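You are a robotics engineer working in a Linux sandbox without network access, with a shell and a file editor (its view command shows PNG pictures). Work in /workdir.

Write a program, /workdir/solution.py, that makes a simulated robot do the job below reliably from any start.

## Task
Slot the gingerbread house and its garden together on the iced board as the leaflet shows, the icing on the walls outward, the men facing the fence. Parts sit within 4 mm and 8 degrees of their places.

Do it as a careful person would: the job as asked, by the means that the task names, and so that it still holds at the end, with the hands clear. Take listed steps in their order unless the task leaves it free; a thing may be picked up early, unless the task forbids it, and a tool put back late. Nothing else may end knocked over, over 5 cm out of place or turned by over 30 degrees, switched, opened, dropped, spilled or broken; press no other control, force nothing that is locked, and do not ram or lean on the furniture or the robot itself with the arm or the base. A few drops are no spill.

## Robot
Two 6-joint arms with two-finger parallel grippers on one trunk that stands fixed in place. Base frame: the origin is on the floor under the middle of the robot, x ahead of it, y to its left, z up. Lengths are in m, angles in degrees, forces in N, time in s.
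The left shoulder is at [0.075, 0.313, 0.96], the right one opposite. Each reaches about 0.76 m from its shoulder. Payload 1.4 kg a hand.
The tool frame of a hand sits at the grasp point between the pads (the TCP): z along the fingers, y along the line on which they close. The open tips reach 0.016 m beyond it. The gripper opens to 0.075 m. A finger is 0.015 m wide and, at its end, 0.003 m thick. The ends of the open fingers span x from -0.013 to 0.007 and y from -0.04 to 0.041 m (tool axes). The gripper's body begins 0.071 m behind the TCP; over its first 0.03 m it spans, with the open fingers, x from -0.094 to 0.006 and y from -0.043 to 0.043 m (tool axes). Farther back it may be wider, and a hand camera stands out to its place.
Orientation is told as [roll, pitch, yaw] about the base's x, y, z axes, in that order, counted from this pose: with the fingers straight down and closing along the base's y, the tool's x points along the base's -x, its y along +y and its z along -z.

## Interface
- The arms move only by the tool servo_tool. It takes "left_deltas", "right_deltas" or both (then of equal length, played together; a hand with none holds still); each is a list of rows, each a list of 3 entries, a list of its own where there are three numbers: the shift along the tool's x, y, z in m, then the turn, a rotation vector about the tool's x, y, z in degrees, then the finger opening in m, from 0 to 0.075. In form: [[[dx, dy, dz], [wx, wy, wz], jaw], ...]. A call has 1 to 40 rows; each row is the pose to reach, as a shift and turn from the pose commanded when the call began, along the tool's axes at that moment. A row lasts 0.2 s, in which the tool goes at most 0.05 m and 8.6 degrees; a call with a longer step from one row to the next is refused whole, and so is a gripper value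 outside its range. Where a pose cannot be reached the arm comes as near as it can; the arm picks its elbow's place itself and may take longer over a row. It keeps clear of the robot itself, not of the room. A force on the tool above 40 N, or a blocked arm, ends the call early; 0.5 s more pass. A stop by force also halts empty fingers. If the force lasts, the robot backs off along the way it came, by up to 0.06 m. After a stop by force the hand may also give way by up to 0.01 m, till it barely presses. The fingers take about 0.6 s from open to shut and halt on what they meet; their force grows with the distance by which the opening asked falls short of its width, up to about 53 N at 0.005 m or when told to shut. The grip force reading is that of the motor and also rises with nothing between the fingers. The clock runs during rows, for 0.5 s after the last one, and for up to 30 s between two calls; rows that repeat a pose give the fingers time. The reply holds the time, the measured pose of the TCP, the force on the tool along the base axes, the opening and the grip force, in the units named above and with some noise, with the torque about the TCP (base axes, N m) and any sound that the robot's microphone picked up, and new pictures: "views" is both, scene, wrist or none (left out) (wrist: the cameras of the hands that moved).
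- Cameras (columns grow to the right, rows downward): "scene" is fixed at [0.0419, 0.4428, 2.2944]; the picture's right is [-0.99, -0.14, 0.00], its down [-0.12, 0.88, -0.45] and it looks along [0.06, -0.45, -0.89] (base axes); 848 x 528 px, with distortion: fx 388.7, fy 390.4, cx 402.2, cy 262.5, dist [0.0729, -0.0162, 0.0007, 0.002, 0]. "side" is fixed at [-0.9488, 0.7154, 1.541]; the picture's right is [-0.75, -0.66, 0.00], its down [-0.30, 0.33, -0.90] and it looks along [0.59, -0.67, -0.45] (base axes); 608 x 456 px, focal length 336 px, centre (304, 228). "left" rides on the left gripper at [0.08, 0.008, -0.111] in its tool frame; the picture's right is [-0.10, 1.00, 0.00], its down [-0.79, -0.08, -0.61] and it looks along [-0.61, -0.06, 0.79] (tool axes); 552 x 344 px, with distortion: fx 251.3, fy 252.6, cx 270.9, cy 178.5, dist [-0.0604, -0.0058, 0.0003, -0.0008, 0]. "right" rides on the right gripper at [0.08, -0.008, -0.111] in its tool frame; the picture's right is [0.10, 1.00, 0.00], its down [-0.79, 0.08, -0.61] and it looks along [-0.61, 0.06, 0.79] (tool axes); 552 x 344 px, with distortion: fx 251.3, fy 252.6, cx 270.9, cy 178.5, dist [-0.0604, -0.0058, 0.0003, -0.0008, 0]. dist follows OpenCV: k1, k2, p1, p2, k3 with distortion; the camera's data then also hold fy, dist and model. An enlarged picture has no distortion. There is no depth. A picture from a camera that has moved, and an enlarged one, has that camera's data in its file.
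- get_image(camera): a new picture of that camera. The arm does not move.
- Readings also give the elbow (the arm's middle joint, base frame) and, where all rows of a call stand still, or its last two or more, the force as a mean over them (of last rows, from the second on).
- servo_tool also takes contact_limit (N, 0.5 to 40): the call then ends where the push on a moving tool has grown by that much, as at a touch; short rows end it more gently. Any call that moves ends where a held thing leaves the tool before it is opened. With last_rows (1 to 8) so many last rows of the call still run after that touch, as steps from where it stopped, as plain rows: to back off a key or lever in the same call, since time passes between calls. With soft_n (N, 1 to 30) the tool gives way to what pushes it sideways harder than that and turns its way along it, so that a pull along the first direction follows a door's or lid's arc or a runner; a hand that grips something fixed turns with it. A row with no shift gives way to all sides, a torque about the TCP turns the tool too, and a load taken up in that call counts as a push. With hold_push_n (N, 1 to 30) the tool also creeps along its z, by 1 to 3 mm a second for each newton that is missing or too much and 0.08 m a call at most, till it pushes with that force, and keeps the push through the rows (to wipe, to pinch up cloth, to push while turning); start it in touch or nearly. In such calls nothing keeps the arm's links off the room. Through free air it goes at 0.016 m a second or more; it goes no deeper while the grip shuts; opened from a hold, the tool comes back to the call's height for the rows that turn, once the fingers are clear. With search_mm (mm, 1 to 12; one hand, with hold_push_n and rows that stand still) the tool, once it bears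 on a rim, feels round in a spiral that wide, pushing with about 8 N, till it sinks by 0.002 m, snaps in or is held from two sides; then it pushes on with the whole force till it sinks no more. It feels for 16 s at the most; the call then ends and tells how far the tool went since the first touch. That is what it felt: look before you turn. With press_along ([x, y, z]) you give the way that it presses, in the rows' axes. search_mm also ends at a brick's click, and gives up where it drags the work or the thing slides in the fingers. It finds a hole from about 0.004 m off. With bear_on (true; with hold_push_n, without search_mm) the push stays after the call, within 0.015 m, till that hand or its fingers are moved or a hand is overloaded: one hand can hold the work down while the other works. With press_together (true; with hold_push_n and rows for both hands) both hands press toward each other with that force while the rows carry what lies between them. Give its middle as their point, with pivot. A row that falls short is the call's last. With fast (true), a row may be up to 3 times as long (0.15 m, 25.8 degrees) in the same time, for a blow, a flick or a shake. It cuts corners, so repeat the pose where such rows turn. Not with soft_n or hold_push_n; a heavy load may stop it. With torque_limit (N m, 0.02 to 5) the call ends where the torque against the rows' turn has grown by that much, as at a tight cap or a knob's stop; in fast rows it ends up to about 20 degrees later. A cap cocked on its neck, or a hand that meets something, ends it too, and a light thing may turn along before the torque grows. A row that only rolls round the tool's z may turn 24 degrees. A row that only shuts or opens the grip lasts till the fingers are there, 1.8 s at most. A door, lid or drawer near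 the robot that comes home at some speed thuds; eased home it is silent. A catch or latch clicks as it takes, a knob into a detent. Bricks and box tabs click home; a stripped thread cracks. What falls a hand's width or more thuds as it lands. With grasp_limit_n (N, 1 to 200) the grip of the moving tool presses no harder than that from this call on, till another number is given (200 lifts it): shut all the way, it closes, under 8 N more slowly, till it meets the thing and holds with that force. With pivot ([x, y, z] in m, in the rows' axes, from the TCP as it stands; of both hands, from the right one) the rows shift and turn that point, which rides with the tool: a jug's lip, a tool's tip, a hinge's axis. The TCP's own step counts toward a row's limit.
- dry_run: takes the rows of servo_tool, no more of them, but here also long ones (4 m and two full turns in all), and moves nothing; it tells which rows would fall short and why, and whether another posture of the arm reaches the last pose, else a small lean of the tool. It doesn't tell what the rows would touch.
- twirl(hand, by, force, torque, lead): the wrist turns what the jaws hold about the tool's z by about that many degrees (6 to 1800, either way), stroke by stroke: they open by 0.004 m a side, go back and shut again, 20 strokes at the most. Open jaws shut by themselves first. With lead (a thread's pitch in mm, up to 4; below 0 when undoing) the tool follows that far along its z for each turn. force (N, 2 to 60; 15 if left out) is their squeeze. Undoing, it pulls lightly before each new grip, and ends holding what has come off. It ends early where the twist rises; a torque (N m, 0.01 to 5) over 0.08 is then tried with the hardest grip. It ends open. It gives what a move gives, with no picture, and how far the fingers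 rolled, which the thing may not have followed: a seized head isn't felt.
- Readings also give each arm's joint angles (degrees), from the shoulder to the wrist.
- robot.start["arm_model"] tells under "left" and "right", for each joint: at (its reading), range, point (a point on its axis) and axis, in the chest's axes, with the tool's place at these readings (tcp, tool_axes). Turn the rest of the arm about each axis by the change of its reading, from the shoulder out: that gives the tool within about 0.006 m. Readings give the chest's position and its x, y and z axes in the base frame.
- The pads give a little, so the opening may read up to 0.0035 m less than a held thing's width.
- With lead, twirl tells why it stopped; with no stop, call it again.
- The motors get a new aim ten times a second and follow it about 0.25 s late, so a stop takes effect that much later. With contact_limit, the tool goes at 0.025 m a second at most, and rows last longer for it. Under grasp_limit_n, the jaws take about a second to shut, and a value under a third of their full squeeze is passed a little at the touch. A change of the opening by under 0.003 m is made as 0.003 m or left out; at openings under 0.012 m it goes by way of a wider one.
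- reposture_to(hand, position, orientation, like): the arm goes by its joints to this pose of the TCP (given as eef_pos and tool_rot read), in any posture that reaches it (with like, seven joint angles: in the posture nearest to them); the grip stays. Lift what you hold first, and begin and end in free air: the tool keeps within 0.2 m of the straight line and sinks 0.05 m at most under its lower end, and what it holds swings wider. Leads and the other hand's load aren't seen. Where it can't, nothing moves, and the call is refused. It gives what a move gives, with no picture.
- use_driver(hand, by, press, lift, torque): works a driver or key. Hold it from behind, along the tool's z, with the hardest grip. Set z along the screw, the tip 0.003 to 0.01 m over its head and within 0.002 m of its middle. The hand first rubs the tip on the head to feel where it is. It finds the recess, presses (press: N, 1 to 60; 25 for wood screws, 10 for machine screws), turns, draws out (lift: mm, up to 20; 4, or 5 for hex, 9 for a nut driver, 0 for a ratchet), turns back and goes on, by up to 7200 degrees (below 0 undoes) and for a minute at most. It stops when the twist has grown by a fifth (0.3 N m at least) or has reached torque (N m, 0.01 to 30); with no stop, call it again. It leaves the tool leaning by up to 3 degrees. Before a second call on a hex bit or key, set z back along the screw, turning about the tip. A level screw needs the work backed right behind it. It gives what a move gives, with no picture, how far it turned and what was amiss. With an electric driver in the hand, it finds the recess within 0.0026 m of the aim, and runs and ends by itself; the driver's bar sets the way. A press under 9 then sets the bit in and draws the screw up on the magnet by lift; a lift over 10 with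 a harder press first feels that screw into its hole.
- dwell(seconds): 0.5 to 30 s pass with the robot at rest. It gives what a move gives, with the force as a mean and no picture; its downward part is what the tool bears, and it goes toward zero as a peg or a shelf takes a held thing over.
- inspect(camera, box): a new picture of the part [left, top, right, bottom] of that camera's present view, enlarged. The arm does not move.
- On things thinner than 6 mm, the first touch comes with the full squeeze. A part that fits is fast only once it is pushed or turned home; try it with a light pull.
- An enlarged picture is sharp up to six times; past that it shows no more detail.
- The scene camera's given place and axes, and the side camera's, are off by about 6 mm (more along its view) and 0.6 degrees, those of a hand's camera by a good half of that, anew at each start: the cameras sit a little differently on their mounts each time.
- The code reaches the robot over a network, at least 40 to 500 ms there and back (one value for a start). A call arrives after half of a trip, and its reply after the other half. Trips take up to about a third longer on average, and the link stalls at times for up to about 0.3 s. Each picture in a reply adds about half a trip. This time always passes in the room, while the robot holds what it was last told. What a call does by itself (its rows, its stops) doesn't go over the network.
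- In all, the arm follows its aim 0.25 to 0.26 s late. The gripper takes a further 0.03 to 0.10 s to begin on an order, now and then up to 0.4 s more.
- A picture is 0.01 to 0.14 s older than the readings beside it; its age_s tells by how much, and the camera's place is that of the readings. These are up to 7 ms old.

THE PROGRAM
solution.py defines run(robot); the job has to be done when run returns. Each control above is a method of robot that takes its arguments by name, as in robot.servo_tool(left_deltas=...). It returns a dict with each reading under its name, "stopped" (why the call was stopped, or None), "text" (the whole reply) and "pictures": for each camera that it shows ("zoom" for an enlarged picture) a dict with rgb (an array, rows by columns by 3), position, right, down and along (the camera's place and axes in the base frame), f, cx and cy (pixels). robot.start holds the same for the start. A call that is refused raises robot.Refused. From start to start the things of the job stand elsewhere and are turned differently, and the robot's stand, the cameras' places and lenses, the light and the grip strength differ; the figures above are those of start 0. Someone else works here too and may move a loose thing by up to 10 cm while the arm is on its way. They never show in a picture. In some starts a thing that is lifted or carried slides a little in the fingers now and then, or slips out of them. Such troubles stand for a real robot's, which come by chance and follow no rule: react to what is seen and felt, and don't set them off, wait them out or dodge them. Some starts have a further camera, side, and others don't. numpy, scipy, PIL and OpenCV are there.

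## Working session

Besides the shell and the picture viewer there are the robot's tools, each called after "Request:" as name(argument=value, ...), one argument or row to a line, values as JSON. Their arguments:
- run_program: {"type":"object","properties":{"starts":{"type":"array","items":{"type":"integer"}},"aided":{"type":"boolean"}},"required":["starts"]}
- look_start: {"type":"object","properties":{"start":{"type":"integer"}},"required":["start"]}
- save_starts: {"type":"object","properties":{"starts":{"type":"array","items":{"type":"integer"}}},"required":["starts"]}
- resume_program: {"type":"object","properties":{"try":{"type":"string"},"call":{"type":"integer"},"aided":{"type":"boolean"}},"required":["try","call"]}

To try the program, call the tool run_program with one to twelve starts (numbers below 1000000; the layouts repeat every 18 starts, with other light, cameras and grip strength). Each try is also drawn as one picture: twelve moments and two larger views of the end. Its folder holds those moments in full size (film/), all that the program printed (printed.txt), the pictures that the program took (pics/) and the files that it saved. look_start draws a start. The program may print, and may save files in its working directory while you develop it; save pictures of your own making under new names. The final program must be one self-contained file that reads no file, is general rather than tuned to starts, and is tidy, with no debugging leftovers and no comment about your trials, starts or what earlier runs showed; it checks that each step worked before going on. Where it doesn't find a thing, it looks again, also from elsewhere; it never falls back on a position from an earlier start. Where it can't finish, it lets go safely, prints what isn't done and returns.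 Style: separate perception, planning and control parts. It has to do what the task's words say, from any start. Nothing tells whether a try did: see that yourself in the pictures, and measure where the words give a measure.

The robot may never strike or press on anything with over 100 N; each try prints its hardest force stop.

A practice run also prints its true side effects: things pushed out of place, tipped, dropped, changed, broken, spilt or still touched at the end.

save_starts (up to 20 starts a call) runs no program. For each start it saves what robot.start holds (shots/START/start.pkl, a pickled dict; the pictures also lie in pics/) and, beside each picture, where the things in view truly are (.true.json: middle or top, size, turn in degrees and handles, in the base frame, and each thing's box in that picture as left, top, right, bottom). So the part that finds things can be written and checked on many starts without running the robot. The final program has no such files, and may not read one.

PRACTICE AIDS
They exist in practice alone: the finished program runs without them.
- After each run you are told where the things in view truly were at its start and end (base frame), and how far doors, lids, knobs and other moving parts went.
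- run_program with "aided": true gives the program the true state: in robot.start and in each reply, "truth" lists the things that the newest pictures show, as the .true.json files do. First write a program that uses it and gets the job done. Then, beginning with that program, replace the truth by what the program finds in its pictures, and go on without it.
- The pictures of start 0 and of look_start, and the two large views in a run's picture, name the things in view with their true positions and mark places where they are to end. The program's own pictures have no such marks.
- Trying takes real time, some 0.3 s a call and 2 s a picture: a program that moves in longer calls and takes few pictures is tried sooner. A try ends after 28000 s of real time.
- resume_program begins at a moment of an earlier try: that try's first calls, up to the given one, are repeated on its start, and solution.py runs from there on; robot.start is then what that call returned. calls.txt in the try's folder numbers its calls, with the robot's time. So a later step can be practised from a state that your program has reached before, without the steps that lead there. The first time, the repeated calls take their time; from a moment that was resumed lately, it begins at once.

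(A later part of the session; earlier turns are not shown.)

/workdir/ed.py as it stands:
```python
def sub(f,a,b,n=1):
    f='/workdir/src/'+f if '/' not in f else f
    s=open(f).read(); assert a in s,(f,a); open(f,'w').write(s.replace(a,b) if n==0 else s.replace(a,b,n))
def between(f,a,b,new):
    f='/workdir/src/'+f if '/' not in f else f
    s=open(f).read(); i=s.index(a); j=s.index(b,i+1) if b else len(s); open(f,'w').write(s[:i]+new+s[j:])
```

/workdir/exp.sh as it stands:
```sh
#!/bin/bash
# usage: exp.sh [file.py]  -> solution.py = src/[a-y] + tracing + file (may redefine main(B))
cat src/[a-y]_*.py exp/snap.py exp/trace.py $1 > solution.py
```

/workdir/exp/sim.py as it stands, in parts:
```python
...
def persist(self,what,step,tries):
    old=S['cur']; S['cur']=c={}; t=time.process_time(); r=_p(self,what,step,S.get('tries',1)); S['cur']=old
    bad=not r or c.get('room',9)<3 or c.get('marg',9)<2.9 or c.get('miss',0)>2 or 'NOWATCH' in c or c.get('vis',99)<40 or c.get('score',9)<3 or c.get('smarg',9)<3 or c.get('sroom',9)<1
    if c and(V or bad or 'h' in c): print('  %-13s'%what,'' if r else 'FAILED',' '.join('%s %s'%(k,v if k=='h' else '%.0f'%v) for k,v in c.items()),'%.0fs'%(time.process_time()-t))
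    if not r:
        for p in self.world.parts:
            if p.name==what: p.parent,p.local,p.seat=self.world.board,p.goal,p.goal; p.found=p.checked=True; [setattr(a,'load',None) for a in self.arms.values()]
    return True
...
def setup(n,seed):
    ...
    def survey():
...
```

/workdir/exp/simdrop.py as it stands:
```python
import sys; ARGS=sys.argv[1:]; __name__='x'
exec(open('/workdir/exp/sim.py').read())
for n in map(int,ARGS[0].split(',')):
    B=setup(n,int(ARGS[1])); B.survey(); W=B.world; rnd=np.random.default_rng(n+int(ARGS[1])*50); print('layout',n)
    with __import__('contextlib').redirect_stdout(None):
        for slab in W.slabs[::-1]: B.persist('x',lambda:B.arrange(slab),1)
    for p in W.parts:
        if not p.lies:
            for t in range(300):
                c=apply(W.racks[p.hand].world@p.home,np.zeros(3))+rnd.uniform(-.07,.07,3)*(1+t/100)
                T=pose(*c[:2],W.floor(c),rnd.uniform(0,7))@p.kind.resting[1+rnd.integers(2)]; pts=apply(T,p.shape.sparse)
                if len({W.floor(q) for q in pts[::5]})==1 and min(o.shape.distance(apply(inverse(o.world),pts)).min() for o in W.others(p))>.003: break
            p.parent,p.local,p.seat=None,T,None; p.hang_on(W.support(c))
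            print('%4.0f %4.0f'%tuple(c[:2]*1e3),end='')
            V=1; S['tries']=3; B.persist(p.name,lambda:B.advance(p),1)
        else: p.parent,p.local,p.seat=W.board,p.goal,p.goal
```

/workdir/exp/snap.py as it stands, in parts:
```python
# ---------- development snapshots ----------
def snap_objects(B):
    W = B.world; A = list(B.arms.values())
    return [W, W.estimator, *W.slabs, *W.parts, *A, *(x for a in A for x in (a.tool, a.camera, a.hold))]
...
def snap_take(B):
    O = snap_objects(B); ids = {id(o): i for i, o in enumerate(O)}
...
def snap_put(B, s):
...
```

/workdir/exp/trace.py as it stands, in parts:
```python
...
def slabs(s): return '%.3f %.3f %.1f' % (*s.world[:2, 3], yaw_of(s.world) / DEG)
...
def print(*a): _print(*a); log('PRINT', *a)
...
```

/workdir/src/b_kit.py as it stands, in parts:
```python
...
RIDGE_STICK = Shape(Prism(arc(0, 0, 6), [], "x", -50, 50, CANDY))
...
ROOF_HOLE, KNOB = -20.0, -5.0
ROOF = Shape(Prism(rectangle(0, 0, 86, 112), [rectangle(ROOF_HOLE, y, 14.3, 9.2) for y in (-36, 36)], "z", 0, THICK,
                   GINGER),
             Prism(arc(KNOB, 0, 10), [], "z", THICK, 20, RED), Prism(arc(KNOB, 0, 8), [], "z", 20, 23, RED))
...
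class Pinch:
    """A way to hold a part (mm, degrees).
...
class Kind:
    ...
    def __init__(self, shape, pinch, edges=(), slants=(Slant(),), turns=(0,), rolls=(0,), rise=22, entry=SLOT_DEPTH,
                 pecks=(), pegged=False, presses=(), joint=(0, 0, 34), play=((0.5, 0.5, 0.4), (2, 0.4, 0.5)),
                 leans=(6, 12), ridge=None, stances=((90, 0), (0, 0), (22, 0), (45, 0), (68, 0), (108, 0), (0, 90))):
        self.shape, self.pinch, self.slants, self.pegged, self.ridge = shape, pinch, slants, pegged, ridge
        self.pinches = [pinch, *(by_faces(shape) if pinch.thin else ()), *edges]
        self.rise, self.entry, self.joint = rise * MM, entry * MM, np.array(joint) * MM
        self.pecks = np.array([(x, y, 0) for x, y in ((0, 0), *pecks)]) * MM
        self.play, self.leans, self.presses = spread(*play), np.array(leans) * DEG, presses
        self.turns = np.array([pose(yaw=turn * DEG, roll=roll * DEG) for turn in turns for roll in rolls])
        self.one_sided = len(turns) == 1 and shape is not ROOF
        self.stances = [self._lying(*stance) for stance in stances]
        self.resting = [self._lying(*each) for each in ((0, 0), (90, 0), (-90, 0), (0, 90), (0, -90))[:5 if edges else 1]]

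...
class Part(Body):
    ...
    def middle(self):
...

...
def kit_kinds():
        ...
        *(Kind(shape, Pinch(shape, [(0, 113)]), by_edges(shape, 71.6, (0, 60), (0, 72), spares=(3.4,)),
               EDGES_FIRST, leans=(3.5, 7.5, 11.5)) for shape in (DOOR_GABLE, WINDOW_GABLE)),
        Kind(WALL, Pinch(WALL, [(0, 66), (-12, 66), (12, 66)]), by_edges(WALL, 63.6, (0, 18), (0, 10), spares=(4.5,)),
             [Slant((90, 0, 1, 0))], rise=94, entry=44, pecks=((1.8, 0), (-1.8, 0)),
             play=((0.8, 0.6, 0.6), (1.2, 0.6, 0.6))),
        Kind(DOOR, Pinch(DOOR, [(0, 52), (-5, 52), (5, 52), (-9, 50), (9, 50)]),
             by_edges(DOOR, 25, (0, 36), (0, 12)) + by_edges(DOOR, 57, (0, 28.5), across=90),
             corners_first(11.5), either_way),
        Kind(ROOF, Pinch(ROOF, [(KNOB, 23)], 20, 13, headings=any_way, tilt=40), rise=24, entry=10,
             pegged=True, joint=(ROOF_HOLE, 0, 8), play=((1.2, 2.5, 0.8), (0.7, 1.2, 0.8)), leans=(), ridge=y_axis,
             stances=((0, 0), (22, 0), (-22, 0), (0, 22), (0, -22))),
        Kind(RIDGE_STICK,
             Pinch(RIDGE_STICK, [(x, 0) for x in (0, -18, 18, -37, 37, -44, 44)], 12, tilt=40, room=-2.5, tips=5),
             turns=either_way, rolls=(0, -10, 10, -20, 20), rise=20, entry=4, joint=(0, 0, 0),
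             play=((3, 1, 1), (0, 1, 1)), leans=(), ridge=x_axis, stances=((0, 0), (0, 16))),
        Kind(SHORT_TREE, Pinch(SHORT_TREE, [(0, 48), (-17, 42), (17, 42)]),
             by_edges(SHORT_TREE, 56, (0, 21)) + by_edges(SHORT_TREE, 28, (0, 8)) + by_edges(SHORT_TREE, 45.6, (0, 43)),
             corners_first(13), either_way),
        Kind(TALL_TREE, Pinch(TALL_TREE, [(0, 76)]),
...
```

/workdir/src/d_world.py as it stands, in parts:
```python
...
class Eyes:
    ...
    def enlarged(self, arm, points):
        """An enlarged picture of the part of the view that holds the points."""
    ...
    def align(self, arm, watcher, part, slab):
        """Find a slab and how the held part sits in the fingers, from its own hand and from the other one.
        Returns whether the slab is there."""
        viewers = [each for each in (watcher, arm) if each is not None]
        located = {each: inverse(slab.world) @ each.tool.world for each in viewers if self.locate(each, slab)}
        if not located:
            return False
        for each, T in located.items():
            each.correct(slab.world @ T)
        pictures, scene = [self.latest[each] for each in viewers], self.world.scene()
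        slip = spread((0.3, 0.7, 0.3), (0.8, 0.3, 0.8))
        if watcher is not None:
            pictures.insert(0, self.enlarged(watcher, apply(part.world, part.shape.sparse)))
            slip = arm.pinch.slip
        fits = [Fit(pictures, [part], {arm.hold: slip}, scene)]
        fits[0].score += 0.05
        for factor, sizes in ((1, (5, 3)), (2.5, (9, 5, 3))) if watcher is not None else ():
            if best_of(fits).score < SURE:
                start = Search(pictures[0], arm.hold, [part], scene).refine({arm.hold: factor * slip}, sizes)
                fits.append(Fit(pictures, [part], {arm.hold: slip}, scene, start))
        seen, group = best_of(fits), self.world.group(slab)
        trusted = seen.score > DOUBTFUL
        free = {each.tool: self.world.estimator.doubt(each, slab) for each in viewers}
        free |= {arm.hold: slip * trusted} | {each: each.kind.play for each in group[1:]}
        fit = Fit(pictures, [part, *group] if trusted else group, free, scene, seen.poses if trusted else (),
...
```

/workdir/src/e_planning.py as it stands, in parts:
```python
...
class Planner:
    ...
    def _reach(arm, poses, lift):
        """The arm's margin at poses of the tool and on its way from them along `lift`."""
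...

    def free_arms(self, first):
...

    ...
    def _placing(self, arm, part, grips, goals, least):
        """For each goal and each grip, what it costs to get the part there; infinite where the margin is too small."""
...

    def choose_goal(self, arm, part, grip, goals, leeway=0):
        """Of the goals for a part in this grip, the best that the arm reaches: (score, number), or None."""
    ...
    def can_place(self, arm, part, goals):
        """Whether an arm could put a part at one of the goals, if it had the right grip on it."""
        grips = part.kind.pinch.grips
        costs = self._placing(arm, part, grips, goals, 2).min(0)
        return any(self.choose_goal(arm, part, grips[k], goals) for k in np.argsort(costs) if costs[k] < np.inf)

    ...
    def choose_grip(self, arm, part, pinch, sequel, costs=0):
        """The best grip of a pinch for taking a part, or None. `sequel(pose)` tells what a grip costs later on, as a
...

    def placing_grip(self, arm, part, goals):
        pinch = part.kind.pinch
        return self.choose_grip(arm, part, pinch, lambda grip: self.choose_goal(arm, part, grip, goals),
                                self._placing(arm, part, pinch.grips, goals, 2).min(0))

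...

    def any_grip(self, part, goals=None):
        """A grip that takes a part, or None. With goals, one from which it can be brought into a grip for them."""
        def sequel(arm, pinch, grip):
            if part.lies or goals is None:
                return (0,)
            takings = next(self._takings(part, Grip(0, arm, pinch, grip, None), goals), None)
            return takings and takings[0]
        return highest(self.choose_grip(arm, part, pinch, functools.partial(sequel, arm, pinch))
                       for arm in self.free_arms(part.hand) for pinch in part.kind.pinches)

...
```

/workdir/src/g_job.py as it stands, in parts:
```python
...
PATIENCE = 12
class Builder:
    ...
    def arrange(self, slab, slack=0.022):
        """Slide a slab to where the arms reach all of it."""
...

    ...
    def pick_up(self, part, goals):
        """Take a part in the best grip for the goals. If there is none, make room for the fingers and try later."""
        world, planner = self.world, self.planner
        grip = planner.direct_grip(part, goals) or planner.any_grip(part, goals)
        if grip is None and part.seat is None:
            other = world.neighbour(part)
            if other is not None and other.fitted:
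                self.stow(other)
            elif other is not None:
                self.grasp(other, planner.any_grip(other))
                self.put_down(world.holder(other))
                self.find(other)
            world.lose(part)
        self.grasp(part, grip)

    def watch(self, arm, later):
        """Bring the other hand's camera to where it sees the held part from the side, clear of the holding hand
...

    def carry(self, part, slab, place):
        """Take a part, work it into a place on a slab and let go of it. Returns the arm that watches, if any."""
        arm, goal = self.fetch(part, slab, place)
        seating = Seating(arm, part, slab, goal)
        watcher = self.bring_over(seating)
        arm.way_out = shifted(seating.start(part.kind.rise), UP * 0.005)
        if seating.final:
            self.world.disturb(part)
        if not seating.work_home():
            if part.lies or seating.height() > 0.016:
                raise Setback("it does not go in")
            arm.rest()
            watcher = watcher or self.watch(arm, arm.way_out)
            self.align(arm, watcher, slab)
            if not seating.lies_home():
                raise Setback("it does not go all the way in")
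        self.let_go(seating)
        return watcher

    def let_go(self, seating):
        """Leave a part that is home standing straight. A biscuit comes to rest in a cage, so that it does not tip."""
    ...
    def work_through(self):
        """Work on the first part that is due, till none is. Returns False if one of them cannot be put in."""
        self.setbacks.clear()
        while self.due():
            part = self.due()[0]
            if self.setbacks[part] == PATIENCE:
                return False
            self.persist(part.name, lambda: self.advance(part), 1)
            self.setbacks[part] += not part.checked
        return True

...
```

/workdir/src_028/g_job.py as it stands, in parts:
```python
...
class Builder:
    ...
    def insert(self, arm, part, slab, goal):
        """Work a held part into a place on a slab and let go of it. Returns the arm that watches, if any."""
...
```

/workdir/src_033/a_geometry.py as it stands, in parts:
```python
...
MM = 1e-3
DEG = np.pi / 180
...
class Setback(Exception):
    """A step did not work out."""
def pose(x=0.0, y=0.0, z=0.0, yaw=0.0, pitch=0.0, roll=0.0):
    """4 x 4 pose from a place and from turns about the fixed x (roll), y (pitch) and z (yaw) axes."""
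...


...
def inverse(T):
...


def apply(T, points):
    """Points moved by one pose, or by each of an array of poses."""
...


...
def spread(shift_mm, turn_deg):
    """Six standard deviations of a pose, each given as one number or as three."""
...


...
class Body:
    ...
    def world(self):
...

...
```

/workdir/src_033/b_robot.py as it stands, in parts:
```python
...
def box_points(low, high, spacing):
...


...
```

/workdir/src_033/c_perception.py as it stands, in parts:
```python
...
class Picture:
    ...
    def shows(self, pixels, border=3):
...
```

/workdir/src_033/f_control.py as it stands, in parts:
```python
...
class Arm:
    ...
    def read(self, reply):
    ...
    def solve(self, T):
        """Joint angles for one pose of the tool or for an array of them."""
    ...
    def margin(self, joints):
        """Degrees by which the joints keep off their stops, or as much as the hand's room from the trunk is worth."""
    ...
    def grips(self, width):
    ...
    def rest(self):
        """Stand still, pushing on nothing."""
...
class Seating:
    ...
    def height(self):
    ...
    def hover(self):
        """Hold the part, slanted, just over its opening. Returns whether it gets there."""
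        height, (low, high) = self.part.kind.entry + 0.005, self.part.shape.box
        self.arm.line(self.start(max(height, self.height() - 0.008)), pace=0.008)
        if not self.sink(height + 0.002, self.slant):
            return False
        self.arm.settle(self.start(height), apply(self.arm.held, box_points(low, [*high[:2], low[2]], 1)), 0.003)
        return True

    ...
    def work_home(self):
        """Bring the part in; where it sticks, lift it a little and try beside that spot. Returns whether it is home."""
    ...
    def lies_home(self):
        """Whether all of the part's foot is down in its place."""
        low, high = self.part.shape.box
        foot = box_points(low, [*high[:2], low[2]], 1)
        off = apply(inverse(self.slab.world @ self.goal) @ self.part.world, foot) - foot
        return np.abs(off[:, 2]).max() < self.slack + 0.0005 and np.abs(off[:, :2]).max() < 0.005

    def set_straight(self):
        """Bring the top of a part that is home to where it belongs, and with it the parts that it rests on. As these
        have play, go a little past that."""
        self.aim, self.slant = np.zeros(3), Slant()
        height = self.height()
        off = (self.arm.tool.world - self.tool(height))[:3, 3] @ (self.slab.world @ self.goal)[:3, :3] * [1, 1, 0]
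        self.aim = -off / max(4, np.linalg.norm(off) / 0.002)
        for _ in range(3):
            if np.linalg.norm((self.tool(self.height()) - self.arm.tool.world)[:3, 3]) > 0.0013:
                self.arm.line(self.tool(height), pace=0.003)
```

```bash
cd /workdir; cat > /tmp/e3.py <<'E'
from ed import *
K='src/b_kit.py'; W='src/d_world.py'; C='src/f_control.py'; J='src/g_job.py'; P='src/e_planning.py'
sub(K,'''Pinch(ROOF, [(KNOB, 23)], 20, 13, headings=any_way, tilt=40), rise=24, entry=10,
             pegged=True, joint=(ROOF_HOLE, 0, 8), play=((1.2, 2.5, 0.8), (0.7, 1.2, 0.8)), leans=(), ridge=y_axis,
             stances=''','''Pinch(ROOF, [(KNOB, 23)], 20, 13, headings=any_way, tilt=40, slip=((4, 0.7, 4), (2, 4, 3))),
             rise=24, entry=10, pegged=True, joint=(ROOF_HOLE, 0, 8), play=((1.2, 2.5, 0.8), (0.7, 1.2, 0.8)),
             leans=(), ridge=y_axis, stances=''')
sub(K,'''        self.one_sided =''','''        corners = box_points(shape.box[0], [*shape.box[1, :2], shape.box[0, 2]], 1)
        self.foot = np.array([(ROOF_HOLE, y, 0) for y in (-36, 36)]) * MM if pegged else corners
        self.one_sided =''')
between(C,'''        low, high = self.part.shape.box
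        foot =''','''    def set_straight''','''        foot = self.part.kind.foot
        off = apply(inverse(self.slab.world @ self.goal) @ self.part.world, foot) - foot
        return off[:, 2].max() < self.slack + 0.0005 and np.abs(off).max() < 0.008

''')
sub(C,'''        height, (low, high) = self.part.kind.entry + 0.005, self.part.shape.box
''','''        height = self.part.kind.entry + 0.005
''')
sub(C,'apply(self.arm.held, box_points(low, [*high[:2], low[2]], 1)), 0.003)','apply(self.arm.held, self.part.kind.foot), 0.003)')
sub(W,'''        slip = spread((0.3, 0.7, 0.3), (0.8, 0.3, 0.8))
        if watcher is not None:
            pictures.insert(0, self.enlarged(watcher, apply(part.world, part.shape.sparse)))
            slip = arm.pinch.slip
''','''        if watcher is not None:
            pictures.insert(0, self.enlarged(watcher, apply(part.world, part.shape.sparse)))
        face_on = watcher is not None or part.shape is ROOF
        slip = arm.pinch.slip if face_on else spread((0.3, 0.7, 0.3), (0.8, 0.3, 0.8))
''')
sub(W,'''(2.5, (9, 5, 3))) if watcher is not None else ():''','''(2.5, (9, 5, 3))) if face_on else ():''')
between(J,'''        if not seating.work_home():''','''        self.let_go(seating)''','''        if not seating.work_home() or part.kind.pegged and seating.final:
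            if part.shape is RIDGE_STICK or seating.height() > 0.016:
                raise Setback("it does not go in")
            arm.rest()
            if watcher is None and not part.lies:
                watcher = self.watch(arm, arm.way_out)
            self.align(arm, watcher, slab)
            if not seating.lies_home():
                raise Setback("it does not go all the way in")
''')
sub(P,'''        costs = self._placing(arm, part, grips, goals, 2).min(0)
        return any(self.choose_goal(arm, part, grips[k], goals) for k''','''        costs = self._placing(arm, part, grips, goals, 1).min(0)
        return any(self.choose_goal(arm, part, grips[k], goals, 1) for k''')
between(P,'    def placing_grip','    def any_grip','''    def placing_grip(self, arm, part, goals, leeway=0):
        pinch = part.kind.pinch
        return self.choose_grip(arm, part, pinch, lambda grip: self.choose_goal(arm, part, grip, goals, leeway),
                                self._placing(arm, part, pinch.grips, goals, 2 - leeway).min(0))

    def direct_grip(self, part, goals):
        """A grip that takes a part and also puts it at one of the goals, by its own hand if that can. Or None."""
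        return next(filter(None, (self.placing_grip(arm, part, goals, leeway)
                                  for leeway in (0, 1) for arm in self.free_arms(part.hand))), None)

''')
sub(J,'''            if self.setbacks[part] == PATIENCE:''','''            if self.setbacks[part] >= PATIENCE:''')
sub(J,'''            self.setbacks[part] += not part.checked''','''            self.setbacks[part] += 0 if part.checked else 1 if part.found else 2''')
E
PYTHONPATH=. python /tmp/e3.py; for s in 108 114 120 121 123 4; do echo == $s; grep -B22 'gable: it does not go all' runs/033_start$s/log.txt | grep -E 'align|enter|push|lies_home' | cut -c1-120 | tail -n 9; done | head -70
```

```text
== 108
  271     align left right door gable board True 0.78 hold [-0.7 0.3 1.1 -0.2 0.4 -0.1]  #18 #19 
  279     align left door gable board True 0.82 hold [-0.7 0.5 1.1 0.6 0.5 0.0]  #20  
  286      push  [1.0 -3.6 10.3 0.2 -0.3 -0.2] 
  286     enter  False corner [ 1.  -3.6 10.3] aim [0. 0.] 
  287     push  [1.6 -1.8 10.3 0.1 -0.2 -0.2] 
  288     push  [2.0 -1.9 9.9 0.0 -0.3 -0.3] 
  292    align left right door gable board True 0.64 hold [1.0 0.3 3.0 -0.1 1.6 0.3]  #21 #22 
  292    lies_home  False [-2.2 -0.0 9.3 0.9 1.0 -0.4] 
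== 114
  373    lies_home  False [-4.8 -0.8 9.0 0.0 3.8 -0.2] 
  446     align right left window gable board True 0.82 hold [0.9 -0.5 -1.3 -0.7 -0.3 -0.1]  #31 #32 
  458     align right window gable board True 0.80 hold [0.9 -0.7 -1.3 -0.7 -0.3 -0.3]  #33  
  465      push  [0.5 1.5 10.9 -0.4 0.1 0.4] 
  465     enter  False corner [ 0.4  1.5 10.9] aim [0. 0.] 
  466     push  [0.9 -0.0 11.5 -0.2 -0.1 -0.2] 
  468     push  [0.3 0.6 11.0 0.1 0.1 0.3] 
  472    align right left window gable board True 0.82 hold [0.6 -0.3 0.4 0.1 -1.6 -0.3]  #34 #35 
  472    lies_home  False [-2.0 1.7 10.8 0.6 1.2 0.1] 
== 120
  212     align left door gable board True 0.77 hold [0.7 0.3 2.4 0.5 -1.1 0.3]  #16  
  220      push  [-1.7 -2.4 9.0 0.1 0.2 -0.1] 
  220     enter  True corner [-1.7 -2.4  9. ] aim [0. 0.] 
  221     push  [-0.9 -1.4 8.6 -0.1 0.1 -0.1] 
  222     push  [1.8 -0.8 5.7 0.0 -0.4 -0.1] 
  224     push  [1.9 -0.6 5.8 0.0 -0.4 -0.1] 
  225     push  [2.0 -0.5 5.9 0.1 -0.4 -0.1] 
  229    align left right door gable board True 0.67 hold [0.7 -0.1 0.6 0.9 2.4 0.7]  #17 #18 
  229    lies_home  False [-3.5 -1.6 9.4 -0.2 3.0 -0.5] 
== 121
  318     align left right door gable board True 0.73 hold [0.7 0.5 0.4 -0.2 -0.7 0.1]  #17 #18 
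  326     align left door gable board True 0.74 hold [0.7 -0.3 0.3 0.4 -0.7 -0.1]  #19  
  333      push  [0.1 -2.8 9.2 -0.0 -0.2 0.1] 
  333     enter  True corner [ 0.1 -2.8  9.2] aim [0. 0.] 
  334     push  [1.4 -1.8 9.1 -0.0 -0.3 0.1] 
  335     push  [0.8 -1.6 8.6 -0.0 -0.2 0.1] 
  339    align left right door gable board True 0.65 hold [0.1 -0.0 -0.1 0.5 1.3 0.6]  #20 #21 
  339    lies_home  False [-3.9 -1.3 11.1 -0.2 2.2 -0.6] 
== 123
  204    lies_home  False [-0.8 1.7 9.8 0.9 1.2 0.1] 
  220     align left right door gable board True 0.79 hold [0.1 0.3 -0.3 -0.2 2.5 0.1]  #23 #24 
  228     align left door gable board True 0.85 hold [0.1 0.4 -0.3 0.5 2.5 0.3]  #25  
  234      push  [-1.3 -2.1 10.2 -0.1 0.2 -0.1] 
  234     enter  False corner [-1.3 -2.1 10.2] aim [0. 0.] 
  235     push  [-1.9 -1.7 10.0 -0.1 0.2 -0.1] 
  237     push  [-1.6 -1.8 9.7 -0.1 0.2 -0.1] 
  243    align left right door gable board True 0.82 hold [0.4 0.7 -0.7 -0.6 3.8 -0.6]  #26 #27 
  243    lies_home  False [-4.0 0.9 10.7 0.9 1.4 1.1] 
== 4
  426    lies_home  False [2.5 1.9 12.1 -0.5 0.0 1.0] 
  444     align right left window gable board True 0.76 hold [-3.0 -0.7 4.1 0.3 4.2 -0.0]  #38 #39 
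  455     align right window gable board True 0.75 hold [-3.1 -0.6 4.1 -0.2 4.1 -0.4]  #40  
  462      push  [2.5 2.3 9.0 -0.2 -0.1 1.0] 
  462     enter  True corner [2.5 2.3 9. ] aim [0. 0.] 
  463     push  [2.3 1.4 8.9 -0.1 -0.1 0.5] 
  464     push  [2.3 1.3 8.7 0.1 -0.1 0.4] 
  469    align right left window gable board True 0.77 hold [-2.4 -0.6 4.6 -0.6 3.0 -0.2]  #41 #42 
  469    lies_home  False [1.2 0.7 11.4 -0.2 0.9 -0.1] 
```

```bash
cd /workdir; cat > /tmp/e4.py <<'E'
from ed import *
J='src/g_job.py'
between(J,'''        if not seating.work_home() or''','''        self.let_go(seating)''','''        watcher = self.work_in(seating, watcher)
''')
sub(J,'''    def carry(self, part, slab, place):''','''    def work_in(self, seating, watcher):
        """Work a held part home. Where the feel leaves a doubt, look, and try again by what that shows.
        Returns the arm that watches, if any."""
        arm, part = seating.arm, seating.part
        for _ in range(3):
            if seating.work_home() and not (part.kind.pegged and seating.final):
                return watcher
            if part.shape is RIDGE_STICK or seating.height() > 0.016:
                raise Setback("it does not go in")
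            arm.rest()
            if watcher is None and not part.lies:
                watcher = self.watch(arm, arm.way_out)
            self.align(arm, watcher, seating.slab)
            if seating.lies_home():
                return watcher
        raise Setback("it does not go all the way in")

    def carry(self, part, slab, place):''')
E
PYTHONPATH=. python /tmp/e4.py
(OMP_NUM_THREADS=1 timeout 560 python exp/simdrop.py 14,1,6 1 2>&1 | grep -E 'layout|gable|wall|tree|FAILED|Error|Trace' | cut -c1-210 > /tmp/o1.txt &) ; OMP_NUM_THREADS=1 timeout 560 python exp/sim.py 0,2,5,9,13 1 2>&1 | cut -c1-170 | tail -40; cat /tmp/o1.txt
```

```text
layout 0
  right rack     h ['r(-5,-115)t0 6/6'] room 11 marg 17 miss 0 0s
  left rack      h ['l(5,-115)t0 6/6'] room 11 marg 19 miss 0 0s
  board          h ['l(-40,40)t-15 9/9'] room 25 marg 20 miss 0 0s
  left rack      h ['l(5,-88)t0 6/6'] room 37 marg 21 miss 0 0s
  right rack     h ['r(-5,-88)t0 6/6'] room 40 marg 18 miss 0 0s
layout 2
  ridge stick    score -6 lean 15 open 36 room 2 marg 10 miss 0 face 90 vis 86 slants 1 smarg 19 sroom -3 rel 21 2s
  board          h ['l(-40,40)t0 6/6'] room 23 marg 14 miss 0 3s
layout 5
  ridge stick    score 9 lean 5 open 36 room 21 marg 6 miss 0 face 87 vis 83 slants 1 smarg 26 sroom -3 rel 36 3s
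  board          h ['l(-40,40)t-30 9/9'] room 33 marg 18 miss 0 3s
layout 9
  board          h ['r(0,40)t0 17/17'] room 40 marg 9 miss 0 0s
layout 13
  ridge stick    score 10 lean 0 open 28 room 21 marg 9 miss 0 face 69 vis 75 slants 1 smarg 42 sroom -3 rel 36 1s
  right rack     h ['r(-5,-115)t-15 9/9'] room 26 marg 21 miss 0 2s
  left rack      h ['l(5,-115)t0 10/10'] room 11 marg 12 miss 0 0s
  board          h ['l(0,40)t-45 18/18'] room 24 marg 22 miss 0 0s
  window gable   score 13 lean 5 open 31 room 18 marg 2 miss 0 face 88 vis 90 slants 1 smarg 29 sroom 24 rel 31 1s
  tall tree      score 10 lean 10 open 31 room 18 marg 2 miss 0 slants 1 smarg 18 sroom 33 face 85 vis 89 rel 31 2s
  left rack      h ['l(5,-88)t0 9/9'] room 39 marg 11 miss 0 0s
  right rack     h ['r(-5,-88)t22 9/9'] room 40 marg 11 miss 0 0s
```

```bash
cd /workdir; pgrep -af simdrop; cat /tmp/o1.txt; grep -n "def work_in" src/g_job.py
```

```text
329:    def work_in(self, seating, watcher):
```

```bash
cd /workdir; sed -i 's/    for p in W.parts:$/    for p in W.parts[:int(os.environ.get("N",16))]:/' exp/simdrop.py; (N=4 OMP_NUM_THREADS=1 timeout 400 python -u exp/simdrop.py 14,1,6 1 > /tmp/o1.txt 2>&1 &) ; N=4 OMP_NUM_THREADS=1 timeout 400 python -u exp/simdrop.py 4,9,12 2 > /tmp/o2.txt 2>&1; sleep 5; cut -c1-230 /tmp/o1.txt /tmp/o2.txt
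```

```text
layout 14
 559  359door gable: no grip reaches it
door gable: no grip reaches it
door gable: no grip reaches it
 539 -445  window gable   score 3 lean 40 open 75 h ['r:edge8', '>l:face1 m33/25 e34 2s', '>r:std m26/17 einf 1s'] room -8 marg 3 miss 0 face 81 vis 93 slants 1 smarg 30 sroom 24 rel 31 9s
 422  326  left wall      score 12 lean 0 open 68 h ['l:edge8', '>r:std m28/45 e18 0s'] room 10 marg 15 miss 0 face 81 vis 95 slants 1 smarg 33 sroom 40 rel 16 7s
 393 -365  right wall     score 8 lean 0 open 68 h ['r:edge9', '>l:std m21/17 e17 1s'] room 10 marg 2 miss 0 face 77 vis 94 slants 1 smarg 13 sroom 40 rel 16 12s
layout 1
 611  420door gable: no grip reaches it
door gable: no grip reaches it
door gable: no grip reaches it
 608 -337window gable: no grip reaches it
window gable: no grip reaches it
window gable: no grip reaches it
  window gable  FAILED score 16 lean 0 open 72 room 10 marg 9 miss 0 h ['PUT tall tree [ 518.6 -227.7]', 'r:edge9', 'PUT tall tree [ 539.9 -280.9]', 'r:edge9', 'PUT tall tree [ 531.9 -367.1]'] 3s
 451  341  left wall      score 10 lean 10 open 68 h ['l:edge9', '>r:face1 m22/31 e8 3s', '>l:std m18/26 e27 1s'] room -13 marg 3 miss 0 face 66 vis 94 slants 1 smarg 29 sroom 40 rel 16 10s
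 485 -509  right wall     score 1 lean 35 open 68 h ['r:edge8', '>l:face1 m41/31 e14 2s', '>r:std m20/18 e30 0s'] room 7 marg 9 miss 0 face 86 vis 94 slants 1 smarg 31 sroom 40 rel 16 10s
layout 6
 587  309  door gable     score 5 lean 15 open 75 h ['l:edge9', '>r:std m16/37 e8 1s'] room -17 marg 7 miss 0 face 86 vis 93 slants 2 smarg 14 sroom 24 rel 31 3s
 588 -473  window gable   score 2 lean 30 open 75 h ['r:edge8', '>l:face1 m27/43 e53 2s', '>r:std m26/35 einf 1s'] room 17 marg 3 miss 0 face 91 vis 86 slants 1 smarg 21 sroom 24 rel 31 6s
 457  275  left wall      score 11 lean 0 open 68 h ['l:edge9', '>r:std m30/23 e18 0s'] room 10 marg 14 miss 0 face 88 vis 94 slants 1 smarg 37 sroom 40 rel 16 6s
 464 -398
layout 4
 602  405  door gable     score 4 lean 30 open 75 h ['l:edge8', '>r:face1 m35/24 e27 2s', '>l:std m20/18 einf 1s'] room -22 marg 16 miss 0 face 89 vis 86 slants 2 smarg 48 sroom 24 rel 31 6s
 585 -276  window gable   score 12 lean 15 open 75 h ['r:edge9', '>l:std m37/31 e17 1s'] room 8 marg 12 miss 0 face 91 vis 93 slants 2 smarg 23 sroom 24 rel 31 3s
 452  359  left wall      score 11 lean 0 open 68 h ['l:edge9', '>r:std m20/16 e18 0s'] room 10 marg 16 miss 0 face 84 vis 95 slants 1 smarg 29 sroom 40 rel 16 5s
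 499 -457  right wall     score 10 lean 10 open 68 h ['r:edge8', '>l:std m45/22 e15 0s'] room 8 marg 3 miss 0 face 87 vis 94 slants 1 smarg 18 sroom 40 rel 16 7s
layout 9
 609  217door gable: no grip reaches it
door gable: no grip reaches it
door gable: no grip reaches it
  door gable    FAILED score 14 lean 15 open 62 room 18 marg 14 miss 0 h ['PUT short tree [543.3 266.8]', 'l:edge9', 'PUT short tree [534.7 148.3]', 'l:edge13', 'PUT short tree [536.3 262.6]'] 3s
 595 -250  window gable   score 4 lean 30 open 75 h ['r:edge8', '>l:face1 m47/24 e27 2s', '>r:std m28/27 einf 1s'] room -29 marg 3 miss 0 face 84 vis 93 slants 1 smarg 29 sroom 24 rel 31 8s
 430  450  left wall      score 11 lean 0 open 68 h ['l:edge8', '>r:std m22/46 e18 0s'] room 10 marg 5 miss 0 face 83 vis 94 slants 1 smarg 32 sroom 40 rel 16 7s
 465 -343  right wall     score 8 lean 0 open 68 h ['r:edge9', '>l:std m22/21 e17 0s'] room 21 marg 2 miss 0 face 87 vis 94 slants 1 smarg 13 sroom 40 rel 16 7s
layout 12
 562  318door gable: no grip reaches it
door gable: no grip reaches it
door gable: no grip reaches it
 537 -477  window gable   score 9 lean 0 open 75 h ['r:edge9', '>l:std m18/34 e17 1s'] room 9 marg 8 miss 0 face 78 vis 93 slants 2 smarg 26 sroom 24 rel 31 4s
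 432  283  left wall      score 11 lean 0 open 68 h ['l:edge9', '>r:std m34/22 e18 0s'] room 10 marg 17 miss 0 face 89 vis 95 slants 1 smarg 34 sroom 40 rel 16 8s
 392 -405  right wall     score 8 lean 0 open 68 h ['r:edge9', '>l:std m40/22 e17 0s'] room -3 marg 2 miss 0 face 79 vis 87 slants 1 smarg 10 sroom 40 rel 16 14s
```

```bash
cd /workdir; cat > /tmp/t5.py <<'E'
import sys; __name__='x'
exec(open('/workdir/exp/sim.py').read())
B=setup(14,1); B.survey(); W=B.world; P=B.planner
with __import__('contextlib').redirect_stdout(None):
    for slab in W.slabs[::-1]: B.persist('x',lambda:B.arrange(slab),1)
p=W.parts[0]; arm=B.arms['left']; print(W.racks['left'].world[:3,3],W.back)
for x in (.5,.53,.56,.59,.62):
  for y in (.25,.35,.45):
    row=[]
    for yaw in range(0,360,30):
        p.parent,p.local,p.seat=None,pose(x,y,W.table,yaw*DEG)@p.kind.resting[1],None
        best=-99
        for pinch in p.kind.pinches[-2:]:
            picks=p.world@pinch.grips
            m=np.minimum(arm.margin(arm.solve(picks)),P._reach(arm,picks,p.world[:3,:3]@pinch.clear)+3)
            best=max(best,np.where(picks[:,2,2]<.2,m,-99).max())
        row.append('%4.0f'%best)
    print(x,y,''.join(row))
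E
OMP_NUM_THREADS=1 timeout 300 python /tmp/t5.py; sed -n '/^JOINT_RANGE/,/^def /p' src/b_robot.py | head -12
```

```text
[0.5 0.3 0.8] 0.5725543918419367
0.5 0.25   31  42  49  49  47  37  30  42  50  50  47  37
0.5 0.35   31  37  47  49  49  42  31  37  47  50  50  42
0.5 0.45   31  28  40  47  47  42  31  28  41  47  48  43
0.53 0.25   24  37  45  46  42  32  24  38  46  47  43  32
0.53 0.35   24  32  42  46  45  37  24  32  43  47  46  38
0.53 0.45   25  22  36  42  43  38  25  22  37  43  44  38
0.56 0.25   17  32  40  42  38  27  17  32  41  43  39  27
0.56 0.35   17  27  38  42  40  32  17  27  39  43  41  32
0.56 0.45   18  15  31  38  38  32  18  15  32  39  40  33
0.59 0.25    4  26  35  37  33  20   4  27  36  38  34  21
0.59 0.35    4  20  33  37  35  26   4  21  34  38  36  27
0.59 0.45    6   3  26  33  33  27   6   3  27  34  35  27
0.62 0.25  -10  19  30  32  27  11 -10  20  31  33  28  14
0.62 0.35  -10  11  27  32  30  19 -10  14  28  33  31  20
0.62 0.45  -10 -10  19  28  28  19 -10 -10  20  29  29  20
JOINT_RANGE = np.array([[-148, 173], [-88, 118], [26, 175], [-88, 88], [2, 178], [-118, 118]]) * DEG
CAMERA_MOUNTS = {"left": from_step([0.08, 0.008, -0.11, -0.4965, -0.546, 1.6025]),
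                 "right": from_step([0.08, -0.008, -0.11, -0.5335, -0.483, 1.416])}
WIDE_OPEN = 0.075
RELEASE = 0.009
TABLE_HEIGHT = ARM_BASE[2] - 0.22


def dot(a, b):
```

```bash
cd /workdir; cat > /tmp/e5.py <<'E'
from ed import *
J='src/g_job.py'
sub(J,'''        world, planner = self.world, self.planner
        grip = planner.direct_grip''','''        world, planner = self.world, self.planner
        world.back = max(world.back, part.middle[0] + 0.06)
        grip = planner.direct_grip''')
E
PYTHONPATH=. python /tmp/e5.py; (N=2 OMP_NUM_THREADS=1 timeout 300 python -u exp/simdrop.py 14,1,6,3 1 > /tmp/o1.txt 2>&1 &) ; N=2 OMP_NUM_THREADS=1 timeout 300 python -u exp/simdrop.py 4,9,12,7 2 > /tmp/o2.txt 2>&1; sleep 5; cut -c1-200 /tmp/o1.txt /tmp/o2.txt
```

```text
layout 14
 559  359  door gable     score 12 lean 10 open 75 h ['l:edge8', '>r:std m39/32 e14 2s'] room 9 marg 13 miss 0 face 88 vis 91 slants 1 smarg 32 sroom 24 rel 31 5s
 539 -445  window gable   score 9 lean 10 open 75 h ['r:edge8', '>l:std m32/19 e11 1s'] room -4 marg 3 miss 0 face 86 vis 88 slants 2 smarg 24 sroom 24 rel 31 6s
layout 1
 611  420  door gable     score 11 lean 35 open 75 h ['l:edge8', '>r:std m23/28 e25 1s'] room 18 marg 13 miss 0 face 88 vis 91 slants 2 smarg 34 sroom 24 rel 31 3s
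 608 -337window gable: no grip reaches it
window gable: no grip reaches it
window gable: no grip reaches it
  window gable  FAILED score 16 lean 0 open 72 room 14 marg 9 miss 0 h ['PUT tall tree [ 503.  -360.5]', 'r:edge11', 'PUT tall tree [ 529.8 -311.2]', 'r:edge9', 'PUT tall tree [ 552.  -318.6]'] 2s
layout 6
 587  309  door gable     score 5 lean 15 open 75 h ['l:edge9', '>r:std m16/37 e8 1s'] room -17 marg 7 miss 0 face 86 vis 93 slants 2 smarg 14 sroom 24 rel 31 3s
 588 -473  window gable   score 2 lean 30 open 75 h ['r:edge8', '>l:face1 m27/43 e53 2s', '>r:std m26/35 einf 1s'] room 17 marg 3 miss 0 face 91 vis 86 slants 1 smarg 21 sroom 24 rel 31 6s
layout 3
 604  368  door gable     score 4 lean 30 open 75 h ['l:edge9', '>r:face1 m42/34 e27 2s', '>l:std m31/21 einf 1s'] room 2 marg 8 miss 0 face 89 vis 94 slants 2 smarg 47 sroom 24 rel 31 5s
 610 -306
layout 4
 602  405  door gable     score 4 lean 30 open 75 h ['l:edge8', '>r:face1 m35/24 e27 2s', '>l:std m20/18 einf 1s'] room -6 marg 14 miss 0 face 89 vis 86 slants 2 smarg 48 sroom 24 rel 31 5s
 585 -276  window gable   score 12 lean 15 open 75 h ['r:edge9', '>l:std m37/31 e17 1s'] room 18 marg 12 miss 0 face 91 vis 93 slants 2 smarg 23 sroom 24 rel 31 3s
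layout 9
 609  217  door gable     score -3 lean 25 open 75 h ['l:edge8', '>r:face1 m27/48 e49 2s', '>l:std m17/25 einf 1s'] room 4 marg 5 miss 0 face 90 vis 94 slants 2 smarg 38 sroom 24 rel 31 6s
 595 -250  window gable   score 6 lean 20 open 75 h ['r:edge8', '>l:face1 m44/37 e21 2s', '>r:std m22/24 einf 1s'] room 18 marg 9 miss 0 face 67 vis 89 slants 2 smarg 24 sroom 24 rel 31 6s
layout 12
 562  318  door gable     score 8 lean 15 open 75 h ['l:edge8', '>r:std m24/40 e8 1s'] room -16 marg 7 miss 0 face 88 vis 91 slants 1 smarg 33 sroom 24 rel 31 3s
 537 -477  window gable   score 9 lean 0 open 75 h ['r:edge9', '>l:std m16/39 e17 1s'] room 18 marg 7 miss 0 face 89 vis 87 slants 2 smarg 26 sroom 24 rel 31 3s
layout 7
 604  361  door gable     score 4 lean 30 open 75 h ['l:edge8', '>r:face1 m31/19 e27 2s', '>l:std m18/19 einf 1s'] room 2 marg 14 miss 0 face 86 vis 91 slants 2 smarg 47 sroom 24 rel 31 6s
 577 -461window gable: no grip reaches it
window gable: no grip reaches it
window gable: no grip reaches it
```

```bash
cd /workdir; rm -rf src_034; cp -r src src_034; ./exp.sh; python -c "import ast;ast.parse(open('solution.py').read())"
```

```text
(no output)
```

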